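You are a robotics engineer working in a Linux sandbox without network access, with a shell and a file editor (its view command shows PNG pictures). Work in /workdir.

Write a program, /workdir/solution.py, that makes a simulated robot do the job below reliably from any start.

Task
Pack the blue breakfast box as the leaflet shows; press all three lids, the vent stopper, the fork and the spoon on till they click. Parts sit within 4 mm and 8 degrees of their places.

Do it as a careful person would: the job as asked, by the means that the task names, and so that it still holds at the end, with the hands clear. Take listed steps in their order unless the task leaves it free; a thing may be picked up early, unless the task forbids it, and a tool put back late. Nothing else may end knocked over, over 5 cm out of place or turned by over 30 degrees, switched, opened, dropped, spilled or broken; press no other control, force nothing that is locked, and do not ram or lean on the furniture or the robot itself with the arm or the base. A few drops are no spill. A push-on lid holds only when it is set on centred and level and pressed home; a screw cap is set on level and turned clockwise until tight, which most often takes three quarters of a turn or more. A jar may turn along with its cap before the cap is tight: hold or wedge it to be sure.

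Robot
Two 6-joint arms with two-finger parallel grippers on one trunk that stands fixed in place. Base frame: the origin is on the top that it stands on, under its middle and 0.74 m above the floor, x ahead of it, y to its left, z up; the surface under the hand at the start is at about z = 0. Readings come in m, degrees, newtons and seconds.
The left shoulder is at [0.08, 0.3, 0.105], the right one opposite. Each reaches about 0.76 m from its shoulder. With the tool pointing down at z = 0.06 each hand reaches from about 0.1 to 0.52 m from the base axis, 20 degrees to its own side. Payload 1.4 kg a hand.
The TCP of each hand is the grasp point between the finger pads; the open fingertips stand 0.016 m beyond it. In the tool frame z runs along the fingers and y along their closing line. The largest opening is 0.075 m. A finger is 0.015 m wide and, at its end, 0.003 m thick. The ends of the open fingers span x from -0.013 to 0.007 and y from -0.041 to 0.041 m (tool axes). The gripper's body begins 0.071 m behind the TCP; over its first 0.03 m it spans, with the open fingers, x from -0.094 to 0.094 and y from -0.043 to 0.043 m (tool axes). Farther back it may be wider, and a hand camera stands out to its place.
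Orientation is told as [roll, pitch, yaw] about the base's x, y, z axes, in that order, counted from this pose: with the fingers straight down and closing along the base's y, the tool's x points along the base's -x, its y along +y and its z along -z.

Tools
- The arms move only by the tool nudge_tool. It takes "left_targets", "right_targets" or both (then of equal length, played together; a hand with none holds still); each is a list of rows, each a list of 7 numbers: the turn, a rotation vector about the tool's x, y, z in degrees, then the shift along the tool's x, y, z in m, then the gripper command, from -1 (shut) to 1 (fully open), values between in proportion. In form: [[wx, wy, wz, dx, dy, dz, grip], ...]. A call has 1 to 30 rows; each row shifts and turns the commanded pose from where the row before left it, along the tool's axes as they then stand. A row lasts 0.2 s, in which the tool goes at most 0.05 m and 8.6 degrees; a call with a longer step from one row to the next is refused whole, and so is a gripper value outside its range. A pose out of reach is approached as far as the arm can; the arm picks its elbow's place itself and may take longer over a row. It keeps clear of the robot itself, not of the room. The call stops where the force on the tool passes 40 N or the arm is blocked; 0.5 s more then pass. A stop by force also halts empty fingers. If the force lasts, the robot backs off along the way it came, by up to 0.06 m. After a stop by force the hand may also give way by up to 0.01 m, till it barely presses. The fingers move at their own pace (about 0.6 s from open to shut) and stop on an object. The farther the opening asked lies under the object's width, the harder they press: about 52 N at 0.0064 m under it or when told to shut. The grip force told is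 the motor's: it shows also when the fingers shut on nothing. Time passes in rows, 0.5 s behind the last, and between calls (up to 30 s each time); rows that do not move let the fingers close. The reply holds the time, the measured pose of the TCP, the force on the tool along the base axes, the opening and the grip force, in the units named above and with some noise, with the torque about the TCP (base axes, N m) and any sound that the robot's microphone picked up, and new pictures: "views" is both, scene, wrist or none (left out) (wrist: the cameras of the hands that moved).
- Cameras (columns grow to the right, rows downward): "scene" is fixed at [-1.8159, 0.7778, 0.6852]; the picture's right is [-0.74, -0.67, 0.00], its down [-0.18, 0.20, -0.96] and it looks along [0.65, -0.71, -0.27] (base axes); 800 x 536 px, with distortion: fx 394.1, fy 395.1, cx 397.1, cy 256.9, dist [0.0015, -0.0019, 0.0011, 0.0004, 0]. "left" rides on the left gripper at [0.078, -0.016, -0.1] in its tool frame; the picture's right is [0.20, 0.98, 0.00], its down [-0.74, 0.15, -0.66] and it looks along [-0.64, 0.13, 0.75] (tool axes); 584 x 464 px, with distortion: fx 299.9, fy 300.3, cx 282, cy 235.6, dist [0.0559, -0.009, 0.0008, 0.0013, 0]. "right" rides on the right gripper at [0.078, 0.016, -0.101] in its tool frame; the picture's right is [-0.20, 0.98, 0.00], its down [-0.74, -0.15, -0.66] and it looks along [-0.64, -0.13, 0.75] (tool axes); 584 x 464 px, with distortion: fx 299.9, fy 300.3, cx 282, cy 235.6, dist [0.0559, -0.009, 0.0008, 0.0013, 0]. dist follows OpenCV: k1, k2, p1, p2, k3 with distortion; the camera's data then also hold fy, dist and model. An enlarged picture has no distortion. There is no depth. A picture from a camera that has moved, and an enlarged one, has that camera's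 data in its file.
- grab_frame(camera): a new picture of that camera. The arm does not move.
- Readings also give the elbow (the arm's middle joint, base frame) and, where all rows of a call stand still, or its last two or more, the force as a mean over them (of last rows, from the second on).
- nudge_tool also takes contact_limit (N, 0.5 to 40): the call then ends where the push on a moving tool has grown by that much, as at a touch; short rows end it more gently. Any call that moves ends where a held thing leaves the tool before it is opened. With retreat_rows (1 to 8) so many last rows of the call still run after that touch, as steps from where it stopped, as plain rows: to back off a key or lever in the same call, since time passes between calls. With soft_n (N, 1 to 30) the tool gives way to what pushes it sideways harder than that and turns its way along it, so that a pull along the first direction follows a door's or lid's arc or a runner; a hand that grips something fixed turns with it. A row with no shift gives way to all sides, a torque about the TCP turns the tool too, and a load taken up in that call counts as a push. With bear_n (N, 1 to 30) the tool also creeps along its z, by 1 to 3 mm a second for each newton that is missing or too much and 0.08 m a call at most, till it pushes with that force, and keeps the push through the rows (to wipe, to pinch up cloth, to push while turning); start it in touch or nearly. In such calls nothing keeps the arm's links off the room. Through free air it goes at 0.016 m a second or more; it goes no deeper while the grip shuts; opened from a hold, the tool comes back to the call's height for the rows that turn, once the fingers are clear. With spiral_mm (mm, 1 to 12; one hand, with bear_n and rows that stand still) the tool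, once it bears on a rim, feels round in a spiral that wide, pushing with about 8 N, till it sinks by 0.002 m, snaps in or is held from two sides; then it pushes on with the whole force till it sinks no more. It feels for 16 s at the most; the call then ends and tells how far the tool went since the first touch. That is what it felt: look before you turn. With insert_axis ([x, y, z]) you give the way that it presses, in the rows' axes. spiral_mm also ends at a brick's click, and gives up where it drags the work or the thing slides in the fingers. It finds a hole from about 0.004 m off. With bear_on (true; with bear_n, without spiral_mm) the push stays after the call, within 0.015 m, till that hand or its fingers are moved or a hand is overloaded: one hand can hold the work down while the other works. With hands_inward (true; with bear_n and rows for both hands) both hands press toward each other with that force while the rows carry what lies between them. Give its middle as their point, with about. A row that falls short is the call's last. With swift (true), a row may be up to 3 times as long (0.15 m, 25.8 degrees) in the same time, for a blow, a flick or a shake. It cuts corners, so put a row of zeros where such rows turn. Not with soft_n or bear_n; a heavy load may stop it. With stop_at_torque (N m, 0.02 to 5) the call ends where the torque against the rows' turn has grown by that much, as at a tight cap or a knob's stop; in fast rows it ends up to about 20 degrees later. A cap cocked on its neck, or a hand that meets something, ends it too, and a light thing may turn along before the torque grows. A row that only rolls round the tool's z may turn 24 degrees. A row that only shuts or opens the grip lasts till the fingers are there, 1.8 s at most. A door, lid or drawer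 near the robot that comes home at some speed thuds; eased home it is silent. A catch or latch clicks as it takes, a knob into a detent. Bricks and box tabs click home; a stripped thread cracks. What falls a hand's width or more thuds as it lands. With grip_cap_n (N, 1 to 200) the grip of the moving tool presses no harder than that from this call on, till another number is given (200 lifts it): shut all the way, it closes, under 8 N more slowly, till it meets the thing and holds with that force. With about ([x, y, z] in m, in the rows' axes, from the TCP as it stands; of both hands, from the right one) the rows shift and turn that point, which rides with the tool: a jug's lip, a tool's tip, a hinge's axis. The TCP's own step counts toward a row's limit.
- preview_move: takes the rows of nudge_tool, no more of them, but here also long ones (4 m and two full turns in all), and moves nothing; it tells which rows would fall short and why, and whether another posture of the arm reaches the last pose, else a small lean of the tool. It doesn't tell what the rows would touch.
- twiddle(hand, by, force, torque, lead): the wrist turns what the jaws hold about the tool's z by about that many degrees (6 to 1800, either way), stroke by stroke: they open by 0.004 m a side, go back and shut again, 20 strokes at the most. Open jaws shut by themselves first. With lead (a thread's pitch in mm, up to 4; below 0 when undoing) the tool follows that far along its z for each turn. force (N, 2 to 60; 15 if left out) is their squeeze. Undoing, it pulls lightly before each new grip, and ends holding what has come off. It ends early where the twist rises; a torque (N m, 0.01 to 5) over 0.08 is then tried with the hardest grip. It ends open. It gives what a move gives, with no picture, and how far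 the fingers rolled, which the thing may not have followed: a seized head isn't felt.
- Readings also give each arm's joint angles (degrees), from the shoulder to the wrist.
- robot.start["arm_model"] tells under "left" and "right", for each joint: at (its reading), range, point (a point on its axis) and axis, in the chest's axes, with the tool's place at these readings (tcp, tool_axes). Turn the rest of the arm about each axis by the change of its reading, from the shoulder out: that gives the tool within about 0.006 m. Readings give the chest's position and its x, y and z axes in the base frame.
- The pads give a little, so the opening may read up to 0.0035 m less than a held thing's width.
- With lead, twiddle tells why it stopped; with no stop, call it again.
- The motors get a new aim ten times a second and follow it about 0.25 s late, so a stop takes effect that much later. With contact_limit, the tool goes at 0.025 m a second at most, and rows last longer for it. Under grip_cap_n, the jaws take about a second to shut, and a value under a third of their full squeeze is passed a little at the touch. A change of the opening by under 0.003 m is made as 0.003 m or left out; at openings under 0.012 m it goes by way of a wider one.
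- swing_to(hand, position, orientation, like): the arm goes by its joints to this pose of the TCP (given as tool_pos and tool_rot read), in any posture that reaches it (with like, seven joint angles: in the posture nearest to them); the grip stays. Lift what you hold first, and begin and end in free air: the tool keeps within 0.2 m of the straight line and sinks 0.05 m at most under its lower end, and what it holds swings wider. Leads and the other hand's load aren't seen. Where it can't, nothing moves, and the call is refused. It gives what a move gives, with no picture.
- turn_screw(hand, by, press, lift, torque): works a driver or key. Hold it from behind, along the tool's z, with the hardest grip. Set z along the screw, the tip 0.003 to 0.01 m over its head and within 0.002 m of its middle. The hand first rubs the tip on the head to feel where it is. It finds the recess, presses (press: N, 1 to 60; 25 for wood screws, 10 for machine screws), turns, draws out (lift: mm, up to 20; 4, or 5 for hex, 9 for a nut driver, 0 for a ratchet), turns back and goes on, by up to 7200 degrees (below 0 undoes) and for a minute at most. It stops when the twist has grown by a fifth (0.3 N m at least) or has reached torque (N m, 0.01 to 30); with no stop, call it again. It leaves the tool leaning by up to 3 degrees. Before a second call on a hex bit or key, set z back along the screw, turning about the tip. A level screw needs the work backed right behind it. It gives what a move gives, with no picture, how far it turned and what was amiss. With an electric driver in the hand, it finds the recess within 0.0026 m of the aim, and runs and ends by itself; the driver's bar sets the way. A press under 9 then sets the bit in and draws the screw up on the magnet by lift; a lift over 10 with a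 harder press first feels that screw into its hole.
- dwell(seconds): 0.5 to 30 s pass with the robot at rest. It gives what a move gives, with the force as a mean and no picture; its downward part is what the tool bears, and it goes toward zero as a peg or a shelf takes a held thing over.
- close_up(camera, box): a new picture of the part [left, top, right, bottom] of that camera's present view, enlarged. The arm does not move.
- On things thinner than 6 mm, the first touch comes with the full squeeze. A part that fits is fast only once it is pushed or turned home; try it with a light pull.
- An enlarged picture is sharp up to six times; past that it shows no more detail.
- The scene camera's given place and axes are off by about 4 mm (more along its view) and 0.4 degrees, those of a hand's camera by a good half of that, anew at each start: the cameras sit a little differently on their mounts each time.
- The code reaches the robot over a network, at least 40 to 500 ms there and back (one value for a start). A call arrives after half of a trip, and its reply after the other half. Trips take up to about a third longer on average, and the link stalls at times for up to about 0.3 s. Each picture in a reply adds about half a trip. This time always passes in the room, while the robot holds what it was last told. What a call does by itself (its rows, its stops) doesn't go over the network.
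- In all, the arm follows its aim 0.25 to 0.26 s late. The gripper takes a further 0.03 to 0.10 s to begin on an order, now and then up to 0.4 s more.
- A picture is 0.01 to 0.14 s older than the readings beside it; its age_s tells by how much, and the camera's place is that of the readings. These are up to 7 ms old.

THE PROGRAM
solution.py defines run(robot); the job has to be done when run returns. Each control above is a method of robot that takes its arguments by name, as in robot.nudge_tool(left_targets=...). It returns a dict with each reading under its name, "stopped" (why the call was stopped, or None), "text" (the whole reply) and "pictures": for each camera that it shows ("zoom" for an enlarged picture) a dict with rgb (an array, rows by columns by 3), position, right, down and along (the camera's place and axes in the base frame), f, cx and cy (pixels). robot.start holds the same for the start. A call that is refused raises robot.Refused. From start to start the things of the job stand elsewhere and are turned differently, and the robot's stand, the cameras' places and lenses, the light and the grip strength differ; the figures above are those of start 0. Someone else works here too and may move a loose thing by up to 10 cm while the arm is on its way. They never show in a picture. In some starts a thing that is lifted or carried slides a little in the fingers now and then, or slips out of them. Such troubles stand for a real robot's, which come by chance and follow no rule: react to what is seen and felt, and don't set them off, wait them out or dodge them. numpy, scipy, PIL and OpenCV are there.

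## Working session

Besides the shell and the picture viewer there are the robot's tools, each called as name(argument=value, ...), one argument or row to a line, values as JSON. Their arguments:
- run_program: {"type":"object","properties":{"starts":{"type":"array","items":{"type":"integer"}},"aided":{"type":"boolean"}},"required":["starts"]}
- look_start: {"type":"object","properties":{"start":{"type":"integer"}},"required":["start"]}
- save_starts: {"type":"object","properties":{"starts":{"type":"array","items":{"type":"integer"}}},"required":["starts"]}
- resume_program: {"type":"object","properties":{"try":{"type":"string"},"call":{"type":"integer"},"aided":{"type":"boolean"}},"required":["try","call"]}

Start 0 reads:
t: 0.0
left_tool_pos: [0.3985, 0.2981, 0.1302]
left_tool_rot: [-0.2, -0.1, 0.2]
left_ft_force: [0.0, -0.1, -0.8]
left_torque: [-0.01, 0.05, 0.0]
left_width: 0.075
left_gripper_force: 0.0
left_joint angles: [0.2, 24.9, 0.0, 73.1, 82.0, 89.8, 0.4]
left_elbow: [0.191, 0.299, 0.3451]
right_tool_pos: [0.3999, -0.298, 0.1304]
right_tool_rot: [0.2, -0.5, -0.1]
right_ft_force: [-0.7, 0.7, 0.2]
right_torque: [0.02, -0.01, 0.02]
right_width: 0.075
right_gripper_force: 0.0
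right_joint angles: [0.2, 24.9, 0.0, 72.8, 81.8, 89.8, 0.3]
right_elbow: [0.1909, -0.2989, 0.3449]
chest position: [0.0, 0.0001, 0.105]
chest axes: [[1.0, 0.0, 0.0], [0.0, 1.0, 0.0], [0.0, 0.0, 1.0]]
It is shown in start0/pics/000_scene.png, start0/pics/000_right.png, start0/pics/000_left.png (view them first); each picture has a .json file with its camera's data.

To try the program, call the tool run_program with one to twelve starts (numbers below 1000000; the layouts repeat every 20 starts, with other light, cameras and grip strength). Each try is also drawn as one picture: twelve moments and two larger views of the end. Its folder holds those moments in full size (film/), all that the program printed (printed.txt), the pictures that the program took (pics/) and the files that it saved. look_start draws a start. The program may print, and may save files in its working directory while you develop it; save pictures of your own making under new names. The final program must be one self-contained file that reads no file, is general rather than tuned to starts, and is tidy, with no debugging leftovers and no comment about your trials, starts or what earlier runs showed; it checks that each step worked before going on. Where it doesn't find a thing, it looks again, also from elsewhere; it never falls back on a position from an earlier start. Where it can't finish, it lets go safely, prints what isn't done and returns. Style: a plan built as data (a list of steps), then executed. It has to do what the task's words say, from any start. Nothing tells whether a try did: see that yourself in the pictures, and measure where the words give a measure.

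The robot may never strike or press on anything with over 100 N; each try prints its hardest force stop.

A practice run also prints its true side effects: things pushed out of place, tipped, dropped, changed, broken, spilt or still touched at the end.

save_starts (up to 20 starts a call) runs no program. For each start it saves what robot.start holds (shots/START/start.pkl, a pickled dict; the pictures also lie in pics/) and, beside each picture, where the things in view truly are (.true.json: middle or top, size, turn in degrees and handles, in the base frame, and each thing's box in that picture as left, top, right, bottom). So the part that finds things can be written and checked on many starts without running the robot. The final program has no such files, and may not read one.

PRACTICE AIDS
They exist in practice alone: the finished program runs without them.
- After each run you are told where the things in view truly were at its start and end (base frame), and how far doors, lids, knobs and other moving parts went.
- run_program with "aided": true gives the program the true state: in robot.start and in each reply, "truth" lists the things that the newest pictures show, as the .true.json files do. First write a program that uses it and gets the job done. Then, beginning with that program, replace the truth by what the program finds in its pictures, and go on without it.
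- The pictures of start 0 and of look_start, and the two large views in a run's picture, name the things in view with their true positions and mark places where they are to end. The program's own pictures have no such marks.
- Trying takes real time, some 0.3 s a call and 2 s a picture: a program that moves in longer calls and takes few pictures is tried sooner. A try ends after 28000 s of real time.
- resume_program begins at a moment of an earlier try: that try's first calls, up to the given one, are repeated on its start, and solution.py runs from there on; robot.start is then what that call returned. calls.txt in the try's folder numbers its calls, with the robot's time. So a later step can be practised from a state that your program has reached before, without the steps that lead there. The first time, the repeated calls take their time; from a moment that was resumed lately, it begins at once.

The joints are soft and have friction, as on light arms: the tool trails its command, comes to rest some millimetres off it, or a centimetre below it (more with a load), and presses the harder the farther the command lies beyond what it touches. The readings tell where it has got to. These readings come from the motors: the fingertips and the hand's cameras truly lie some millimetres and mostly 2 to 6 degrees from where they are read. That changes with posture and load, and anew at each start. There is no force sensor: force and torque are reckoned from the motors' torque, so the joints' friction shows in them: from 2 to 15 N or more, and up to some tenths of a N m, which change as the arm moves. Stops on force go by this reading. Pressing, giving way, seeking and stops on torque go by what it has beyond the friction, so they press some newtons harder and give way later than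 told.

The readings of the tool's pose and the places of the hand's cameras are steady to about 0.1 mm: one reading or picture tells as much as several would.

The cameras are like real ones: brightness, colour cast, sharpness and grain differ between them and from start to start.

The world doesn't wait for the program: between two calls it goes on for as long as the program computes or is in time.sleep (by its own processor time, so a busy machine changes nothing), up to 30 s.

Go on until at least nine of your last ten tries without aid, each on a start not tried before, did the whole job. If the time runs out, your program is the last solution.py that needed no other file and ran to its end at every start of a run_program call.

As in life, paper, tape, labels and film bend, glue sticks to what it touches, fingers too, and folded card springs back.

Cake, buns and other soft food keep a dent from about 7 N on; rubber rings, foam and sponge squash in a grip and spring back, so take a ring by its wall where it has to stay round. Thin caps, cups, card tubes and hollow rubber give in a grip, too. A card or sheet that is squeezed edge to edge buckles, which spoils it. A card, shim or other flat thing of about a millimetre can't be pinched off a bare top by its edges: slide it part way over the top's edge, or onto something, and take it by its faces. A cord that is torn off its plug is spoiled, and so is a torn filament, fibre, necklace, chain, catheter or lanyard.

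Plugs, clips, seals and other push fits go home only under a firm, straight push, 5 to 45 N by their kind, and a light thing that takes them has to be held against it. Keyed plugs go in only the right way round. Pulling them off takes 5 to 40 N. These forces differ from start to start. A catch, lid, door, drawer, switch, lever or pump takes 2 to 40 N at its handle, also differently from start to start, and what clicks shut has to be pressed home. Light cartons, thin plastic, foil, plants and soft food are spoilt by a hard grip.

```bash
cd /workdir; ls -laR . | head -50; cat start0/pics/*.json; nproc; python3 -V; pip list 2>/dev/null | head -50
```

```text
.:
total 16
drwxr-xr-x  4 agent agent 4096 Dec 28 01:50 .
drwxr-xr-x 22 root  root  4096 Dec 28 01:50 ..
drwxr-xr-x  2 agent agent 4096 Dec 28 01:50 pics
drwxr-xr-x  3 agent agent 4096 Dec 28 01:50 start0

./pics:
total 8
drwxr-xr-x 2 agent agent 4096 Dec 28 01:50 .
drwxr-xr-x 4 agent agent 4096 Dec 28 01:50 ..

./start0:
total 12
drwxr-xr-x 3 agent agent 4096 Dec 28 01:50 .
drwxr-xr-x 4 agent agent 4096 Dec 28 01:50 ..
drwxr-xr-x 2 agent agent 4096 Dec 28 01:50 pics

./start0/pics:
total 1364
drwxr-xr-x 2 agent agent   4096 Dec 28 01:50 .
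drwxr-xr-x 3 agent agent   4096 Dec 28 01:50 ..
-rw-r--r-- 1 agent agent    275 Jan  1  1970 000_left.json
-rw-r--r-- 1 agent agent 349215 Jan  1  1970 000_left.png
-rw-r--r-- 1 agent agent    277 Jan  1  1970 000_right.json
-rw-r--r-- 1 agent agent 314129 Jan  1  1970 000_right.png
-rw-r--r-- 1 agent agent    275 Jan  1  1970 000_scene.json
-rw-r--r-- 1 agent agent 708137 Jan  1  1970 000_scene.png
{"position": [0.3203, 0.2815, 0.2312], "right": [-0.2069, 0.9783, -0.004], "down": [0.7358, 0.1583, 0.6583], "along": [0.6448, 0.1334, -0.7526], "f": 299.9, "cx": 282.0, "cy": 235.6, "fy": 300.3, "dist": [0.0559, -0.009, 0.0008, 0.0013, 0], "model": "radial", "age_s": 0.047}{"position": [0.3204, -0.2837, 0.2304], "right": [0.2023, 0.9793, 0.0042], "down": [0.7323, -0.1541, 0.6632], "along": [0.6502, -0.1312, -0.7484], "f": 299.9, "cx": 282.0, "cy": 235.6, "fy": 300.3, "dist": [0.0559, -0.009, 0.0008, 0.0013, 0], "model": "radial", "age_s": 0.016}{"position": [-1.8159, 0.7778, 0.6852], "right": [-0.7381, -0.6747, 0.0], "down": [-0.1842, 0.2015, -0.962], "along": [0.649, -0.7101, -0.273], "f": 394.1, "cx": 397.1, "cy": 256.9, "fy": 395.1, "dist": [0.0015, -0.0019, 0.0011, 0.0004, 0], "model": "radial", "age_s": 0.058}2
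Python 3.13.15
```

View /workdir/start0/pics/000_scene.png

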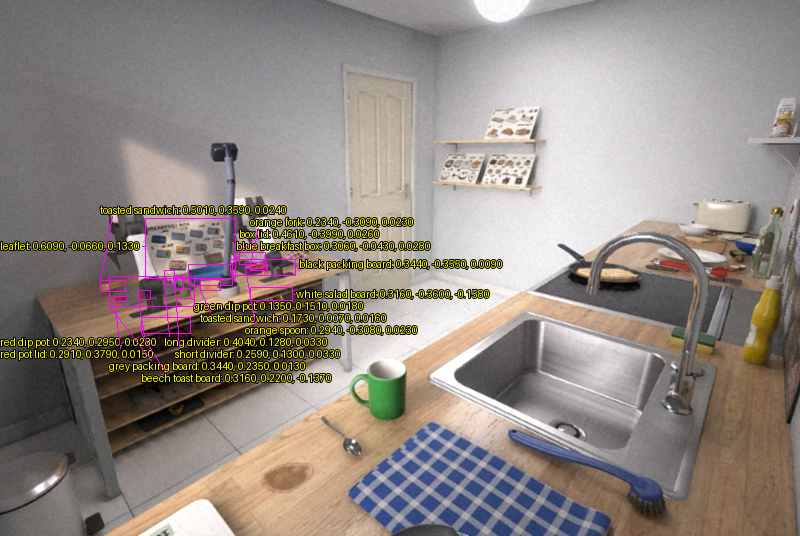

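View /workdir/start0/pics/000_right.png

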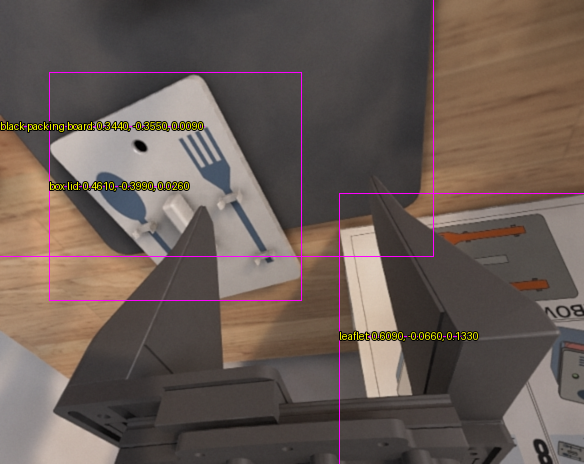

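View /workdir/start0/pics/000_left.png

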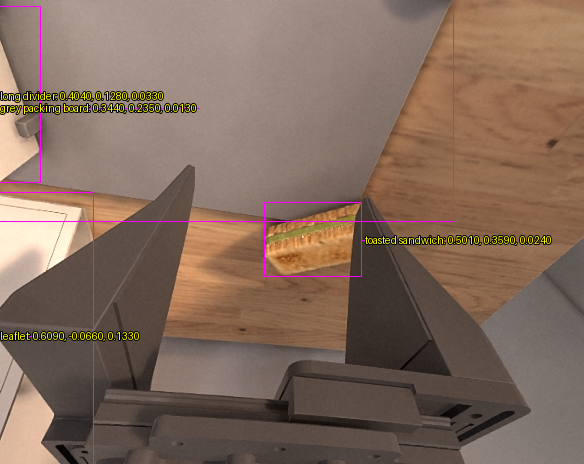

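save_starts(
  starts=[0,1,2,3,4,5,6,7,8,9,10,11,12,13,14,15,16,17,18,19],
)

```text
shots/0: start.pkl, pics/000_scene.true.json, pics/000_right.true.json, pics/000_left.true.json
shots/1: start.pkl, pics/000_scene.true.json, pics/000_right.true.json, pics/000_left.true.json
shots/2: start.pkl, pics/000_scene.true.json, pics/000_right.true.json, pics/000_left.true.json
shots/3: start.pkl, pics/000_scene.true.json, pics/000_right.true.json, pics/000_left.true.json
shots/4: start.pkl, pics/000_scene.true.json, pics/000_right.true.json, pics/000_left.true.json
shots/5: start.pkl, pics/000_scene.true.json, pics/000_right.true.json, pics/000_left.true.json
shots/6: start.pkl, pics/000_scene.true.json, pics/000_right.true.json, pics/000_left.true.json
shots/7: start.pkl, pics/000_scene.true.json, pics/000_right.true.json, pics/000_left.true.json
shots/8: start.pkl, pics/000_scene.true.json, pics/000_right.true.json, pics/000_left.true.json
shots/9: start.pkl, pics/000_scene.true.json, pics/000_right.true.json, pics/000_left.true.json
shots/10: start.pkl, pics/000_scene.true.json, pics/000_right.true.json, pics/000_left.true.json
shots/11: start.pkl, pics/000_scene.true.json, pics/000_right.true.json, pics/000_left.true.json
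shots/12: start.pkl, pics/000_scene.true.json, pics/000_right.true.json, pics/000_left.true.json
shots/13: start.pkl, pics/000_scene.true.json, pics/000_right.true.json, pics/000_left.true.json
shots/14: start.pkl, pics/000_scene.true.json, pics/000_right.true.json, pics/000_left.true.json
shots/15: start.pkl, pics/000_scene.true.json, pics/000_right.true.json, pics/000_left.true.json
shots/16: start.pkl, pics/000_scene.true.json, pics/000_right.true.json, pics/000_left.true.json
shots/17: start.pkl, pics/000_scene.true.json, pics/000_right.true.json, pics/000_left.true.json
shots/18: start.pkl, pics/000_scene.true.json, pics/000_right.true.json, pics/000_left.true.json
shots/19: start.pkl, pics/000_scene.true.json, pics/000_right.true.json, pics/000_left.true.json
```

look_start(
  start=1,
)

```text
t: 0.0
left_tool_pos: [0.3992, 0.298, 0.1184]
left_tool_rot: [-0.2, -0.3, 0.1]
left_ft_force: [-0.7, -0.2, 0.7]
left_torque: [0.02, -0.03, -0.01]
left_width: 0.0749
left_gripper_force: 0.0
left_joint angles: [0.2, 24.6, 0.0, 76.0, 79.1, 89.8, 0.3]
left_elbow: [0.19, 0.2989, 0.345]
right_tool_pos: [0.3994, -0.2978, 0.1304]
right_tool_rot: [0.3, -0.4, -0.1]
right_ft_force: [-0.5, -0.1, -0.5]
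right_torque: [0.02, 0.02, 0.03]
right_width: 0.0749
right_gripper_force: 0.0
right_joint angles: [0.2, 24.8, 0.0, 72.9, 81.9, 89.7, 0.3]
right_elbow: [0.1909, -0.3, 0.345]
chest position: [0.0, 0.0, 0.105]
chest axes: [[1.0, 0.0, 0.0], [0.0, 1.0, 0.0], [0.0, 0.0, 1.0]]
pictures: runs/002_start1/pics/000_scene.png, runs/002_start1/pics/000_right.png, runs/002_start1/pics/000_left.png
```

```bash
cd /workdir; cat shots/0/pics/000_scene.true.json; echo; cat shots/0/pics/000_right.true.json; echo; python3 -c "
import pickle
s=pickle.load(open('shots/0/start.pkl','rb'))
for k,v in s.items():
    if k=='pictures':
        for c,p in v.items(): print(c,{a:(b.shape if hasattr(b,'shape') else b) for a,b in p.items()})
    else: print(k,repr(v))
"; python3 -c "
import numpy, scipy, cv2, PIL; print(numpy.__version__, scipy.__version__, cv2.__version__, PIL.__version__)
try:
  import matplotlib; print('mpl')
except Exception as e: print(e)"; free -g; which gcc cc g++
```

```text
{"time_s": 0.0, "things": [{"name": "blue breakfast box", "centre": [0.306, -0.043, 0.028], "size": [0.192, 0.124, 0.056], "yaw": -97.0, "tilt": 0, "foot_top_z": [0.0, 0.056], "box": [188, 264, 232, 285]}, {"name": "long divider", "centre": [0.404, 0.128, 0.033], "size": [0.007, 0.116, 0.046], "yaw": -90.0, "tilt": 0, "foot_top_z": [0.01, 0.056], "box": [164, 270, 174, 284]}, {"name": "short divider", "centre": [0.259, 0.13, 0.033], "size": [0.07, 0.003, 0.046], "yaw": 0.0, "tilt": 0, "foot_top_z": [0.01, 0.056], "box": [175, 277, 183, 289]}, {"name": "green dip pot", "centre": [0.135, 0.151, 0.018], "size": [0.042, 0.042, 0.036], "yaw": -166.0, "tilt": 0, "foot_top_z": [0.0, 0.036], "box": [180, 288, 190, 298]}, {"name": "red dip pot", "centre": [0.234, 0.295, 0.028], "size": [0.042, 0.042, 0.036], "yaw":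 -90.0, "tilt": 0, "foot_top_z": [0.01, 0.046], "box": [138, 290, 150, 299]}, {"name": "toasted sandwich", "centre": [0.501, 0.359, 0.024], "size": [0.098, 0.044, 0.031], "yaw": -55.0, "tilt": 12, "foot_top_z": [0.0, 0.049], "box": [100, 280, 125, 291]}, {"name": "toasted sandwich", "centre": [0.173, 0.007, 0.016], "size": [0.098, 0.044, 0.031], "yaw": -111.0, "tilt": 0, "foot_top_z": [0.0, 0.031], "box": [200, 279, 220, 290]}, {"name": "red pot lid", "centre": [0.291, 0.379, 0.015], "size": [0.048, 0.048, 0.01], "yaw": -117.0, "tilt": 0, "foot_top_z": [0.01, 0.021], "box": [114, 296, 126, 301]}, {"name": "box lid", "centre": [0.461, -0.399, 0.026], "size": [0.199, 0.131, 0.031], "yaw": -171.0, "tilt": 0, "foot_top_z": [0.01, 0.041], "box": [239, 252, 265, 264]}, {"name": "orange fork", "centre": [0.234, -0.309, 0.023], "size": [0.137, 0.024, 0.009], "yaw": -90.0, "tilt": 0, "foot_top_z": [0.018, 0.027], "box": [250, 264, 267, 270]}, {"name": "orange spoon", "centre": [0.294, -0.308, 0.023], "size": [0.137, 0.031, 0.009], "yaw": -90.0, "tilt": 0, "foot_top_z": [0.018, 0.027], "box": [245, 262, 266, 268]}, {"name": "black packing board", "centre": [0.344, -0.355, 0.009], "size": [0.3, 0.3, 0.018], "yaw": -90.0, "tilt": 0, "foot_top_z": [0.0, 0.018], "box": [230, 259, 295, 275]}, {"name": "grey packing board", "centre": [0.344, 0.235, 0.013], "size": [0.3, 0.3, 0.026], "yaw": -90.0, "tilt": 0, "foot_top_z": [0.0, 0.026], "box": [109, 276, 194, 306]}, {"name": "white salad board", "centre": [0.316, -0.36, -0.158], "size": [0.27, 0.18, 0.01], "yaw": -90.0, "tilt": 0, "foot_top_z": [-0.163, -0.153], "box": [250, 287, 292, 300]}, {"name": "beech toast board", "centre": [0.316, 0.22, -0.137], "size": [0.22, 0.18, 0.052], "yaw": -90.0, "tilt": 0, "foot_top_z": [-0.163, -0.111],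 "box": [141, 317, 190, 333]}, {"name": "leaflet", "centre": [0.609, -0.066, 0.133], "size": [0.42, 0.193, 0.265], "yaw": -91.0, "tilt": 0, "foot_top_z": [0.0, 0.265], "box": [145, 218, 235, 278]}]}
{"time_s": 0.0, "things": [{"name": "blue breakfast box", "centre": [0.306, -0.043, 0.028], "size": [0.192, 0.124, 0.056], "yaw": -97.0, "tilt": 0, "foot_top_z": [0.0, 0.056]}, {"name": "long divider", "centre": [0.404, 0.128, 0.033], "size": [0.007, 0.116, 0.046], "yaw": -90.0, "tilt": 0, "foot_top_z": [0.01, 0.056]}, {"name": "short divider", "centre": [0.259, 0.13, 0.033], "size": [0.07, 0.003, 0.046], "yaw": 0.0, "tilt": 0, "foot_top_z": [0.01, 0.056]}, {"name": "green dip pot", "centre": [0.135, 0.151, 0.018], "size": [0.042, 0.042, 0.036], "yaw": -166.0, "tilt": 0, "foot_top_z": [0.0, 0.036]}, {"name": "red dip pot", "centre": [0.234, 0.295, 0.028], "size": [0.042, 0.042, 0.036], "yaw": -90.0, "tilt": 0, "foot_top_z": [0.01, 0.046]}, {"name": "toasted sandwich", "centre": [0.501, 0.359, 0.024], "size": [0.098, 0.044, 0.031], "yaw": -55.0, "tilt": 12, "foot_top_z": [0.0, 0.049]}, {"name": "toasted sandwich", "centre": [0.173, 0.007, 0.016], "size": [0.098, 0.044, 0.031], "yaw": -111.0, "tilt": 0, "foot_top_z": [0.0, 0.031]}, {"name": "red pot lid", "centre": [0.291, 0.379, 0.015], "size": [0.048, 0.048, 0.01], "yaw": -117.0, "tilt": 0, "foot_top_z": [0.01, 0.021]}, {"name": "box lid", "centre": [0.461, -0.399, 0.026], "size": [0.199, 0.131, 0.031], "yaw": -171.0, "tilt": 0, "foot_top_z": [0.01, 0.041], "box": [49, 72, 301, 300]}, {"name": "orange fork", "centre": [0.234, -0.309, 0.023], "size": [0.137, 0.024, 0.009], "yaw": -90.0, "tilt": 0, "foot_top_z": [0.018, 0.027]}, {"name": "orange spoon", "centre": [0.294, -0.308, 0.023], "size": [0.137, 0.031, 0.009], "yaw": -90.0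, "tilt": 0, "foot_top_z": [0.018, 0.027]}, {"name": "black packing board", "centre": [0.344, -0.355, 0.009], "size": [0.3, 0.3, 0.018], "yaw": -90.0, "tilt": 0, "foot_top_z": [0.0, 0.018], "box": [-24, -7, 433, 256]}, {"name": "grey packing board", "centre": [0.344, 0.235, 0.013], "size": [0.3, 0.3, 0.026], "yaw": -90.0, "tilt": 0, "foot_top_z": [0.0, 0.026]}, {"name": "white salad board", "centre": [0.316, -0.36, -0.158], "size": [0.27, 0.18, 0.01], "yaw": -90.0, "tilt": 0, "foot_top_z": [-0.163, -0.153]}, {"name": "beech toast board", "centre": [0.316, 0.22, -0.137], "size": [0.22, 0.18, 0.052], "yaw": -90.0, "tilt": 0, "foot_top_z": [-0.163, -0.111]}, {"name": "leaflet", "centre": [0.609, -0.066, 0.133], "size": [0.42, 0.193, 0.265], "yaw": -91.0, "tilt": 0, "foot_top_z": [0.0, 0.265], "box": [339, 193, 592, 481]}]}
stopped None
text 't: 0.0\nleft_tool_pos: [0.3985, 0.2981, 0.1302]\nleft_tool_rot: [-0.2, -0.1, 0.2]\nleft_ft_force: [0.0, -0.1, -0.8]\nleft_torque: [-0.01, 0.05, 0.0]\nleft_width: 0.075\nleft_gripper_force: 0.0\nleft_joint angles: [0.2, 24.9, 0.0, 73.1, 82.0, 89.8, 0.4]\nleft_elbow: [0.191, 0.299, 0.3451]\nright_tool_pos: [0.3999, -0.298, 0.1304]\nright_tool_rot: [0.2, -0.5, -0.1]\nright_ft_force: [-0.7, 0.7, 0.2]\nright_torque: [0.02, -0.01, 0.02]\nright_width: 0.075\nright_gripper_force: 0.0\nright_joint angles: [0.2, 24.9, 0.0, 72.8, 81.8, 89.8, 0.3]\nright_elbow: [0.1909, -0.2989, 0.3449]\nchest position: [0.0, 0.0001, 0.105]\nchest axes: [[1.0, 0.0, 0.0], [0.0, 1.0, 0.0], [0.0, 0.0, 1.0]]'
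t 0.0
left_tool_pos [0.3985, 0.2981, 0.1302]
left_tool_rot [-0.2, -0.1, 0.2]
left_ft_force [0.0, -0.1, -0.8]
left_torque [-0.01, 0.05, 0.0]
left_width 0.075
left_gripper_force 0.0
left_joint angles [0.2, 24.9, 0.0, 73.1, 82.0, 89.8, 0.4]
left_elbow [0.191, 0.299, 0.3451]
right_tool_pos [0.3999, -0.298, 0.1304]
right_tool_rot [0.2, -0.5, -0.1]
right_ft_force [-0.7, 0.7, 0.2]
right_torque [0.02, -0.01, 0.02]
right_width 0.075
right_gripper_force 0.0
right_joint angles [0.2, 24.9, 0.0, 72.8, 81.8, 89.8, 0.3]
right_elbow [0.1909, -0.2989, 0.3449]
chest position [0.0, 0.0001, 0.105]
chest axes [[1.0, 0.0, 0.0], [0.0, 1.0, 0.0], [0.0, 0.0, 1.0]]
scene {'position': (3,), 'right': (3,), 'down': (3,), 'along': (3,), 'f': 394.1, 'cx': 397.1, 'cy': 256.9, 'fy': 395.1, 'dist': (5,), 'model': 'radial', 'age_s': 0.058, 'rgb': (536, 800, 3)}
right {'position': (3,), 'right': (3,), 'down': (3,), 'along': (3,), 'f': 299.9, 'cx': 282.0, 'cy': 235.6, 'fy': 300.3, 'dist': (5,), 'model': 'radial', 'age_s': 0.016, 'rgb': (464, 584, 3)}
left {'position': (3,), 'right': (3,), 'down': (3,), 'along': (3,), 'f': 299.9, 'cx': 282.0, 'cy': 235.6, 'fy': 300.3, 'dist': (5,), 'model': 'radial', 'age_s': 0.047, 'rgb': (464, 584, 3)}
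arm_model {'left': {'at': [0.21, 24.85, 0.0, 73.05, 81.98, 89.85, 0.37], 'range': [[-148.0, 173.0], [-88.0, 118.0], [0.0, 0.0], [2.0, 175.0], [-88.0, 88.0], [2.0, 178.0], [-118.0, 118.0]], 'point': [[0.06, 0.3, -0.0409], [0.08, 0.2999, 0.0], [0.08, 0.2999, 0.0], [0.1909, 0.2995, 0.2396], [0.4419, 0.2986, 0.2653], [0.4815, 0.2985, 0.1914], [0.4421, 0.2985, 0.156]], 'axis': [[0.0, 0.0, -1.0], [0.0037, 1.0, 0.0], [0.0, 0.0, 0.0], [0.0037, 1.0, 0.0], [0.0037, 1.0, 0.0], [1.0, -0.0037, 0.0021], [-0.0021, 0.0027, 1.0]], 'slides': [False, False, False, False, False, False, False], 'tcp': [0.3984, 0.298, 0.025], 'tool_axes': [[-1.0, -0.0028, -0.0021], [-0.0028, 1.0, -0.0027], [0.0021, -0.0027, -1.0]]}, 'right': {'at': [0.21, 24.89, 0.0, 72.84, 81.79, 89.82, 0.27], 'range': [[-148.0, 173.0], [-88.0, 118.0], [0.0, 0.0], [2.0, 175.0], [-88.0, 88.0], [2.0, 178.0], [-118.0, 118.0]], 'point': [[0.06, -0.3, -0.0409], [0.08, -0.2999, 0.0], [0.08, -0.2999, 0.0], [0.1911, -0.2995, 0.2395], [0.442, -0.2986, 0.266], [0.4821, -0.2985, 0.1923], [0.4429, -0.2985, 0.1567]], 'axis': [[0.0, 0.0, 1.0], [-0.0037, 1.0, 0.0], [0.0, 0.0, 0.0], [-0.0037, 1.0, 0.0], [-0.0037, 1.0, 0.0], [-1.0, -0.0037, -0.0083], [0.0083, 0.0031, -1.0]], 'slides': [False, False, False, False, False, False, False], 'tcp': [0.4, -0.298, 0.0253], 'tool_axes': [[-1.0, 0.001, -0.0083], [0.0009, 1.0, 0.0032], [0.0083, 0.0031, -1.0]]}}
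2.3.5 1.16.1 4.12.0 12.3.0
No module named 'matplotlib'
               total        used        free      shared  buff/cache   available
Mem:               3           0           3           0           0           3
Swap:              0           0           0which: no gcc in (/usr/local/sbin:/usr/local/bin:/usr/sbin:/usr/bin:/sbin:/bin)
which: no cc in (/usr/local/sbin:/usr/local/bin:/usr/sbin:/usr/bin:/sbin:/bin)
which: no g++ in (/usr/local/sbin:/usr/local/bin:/usr/sbin:/usr/bin:/sbin:/bin)
```

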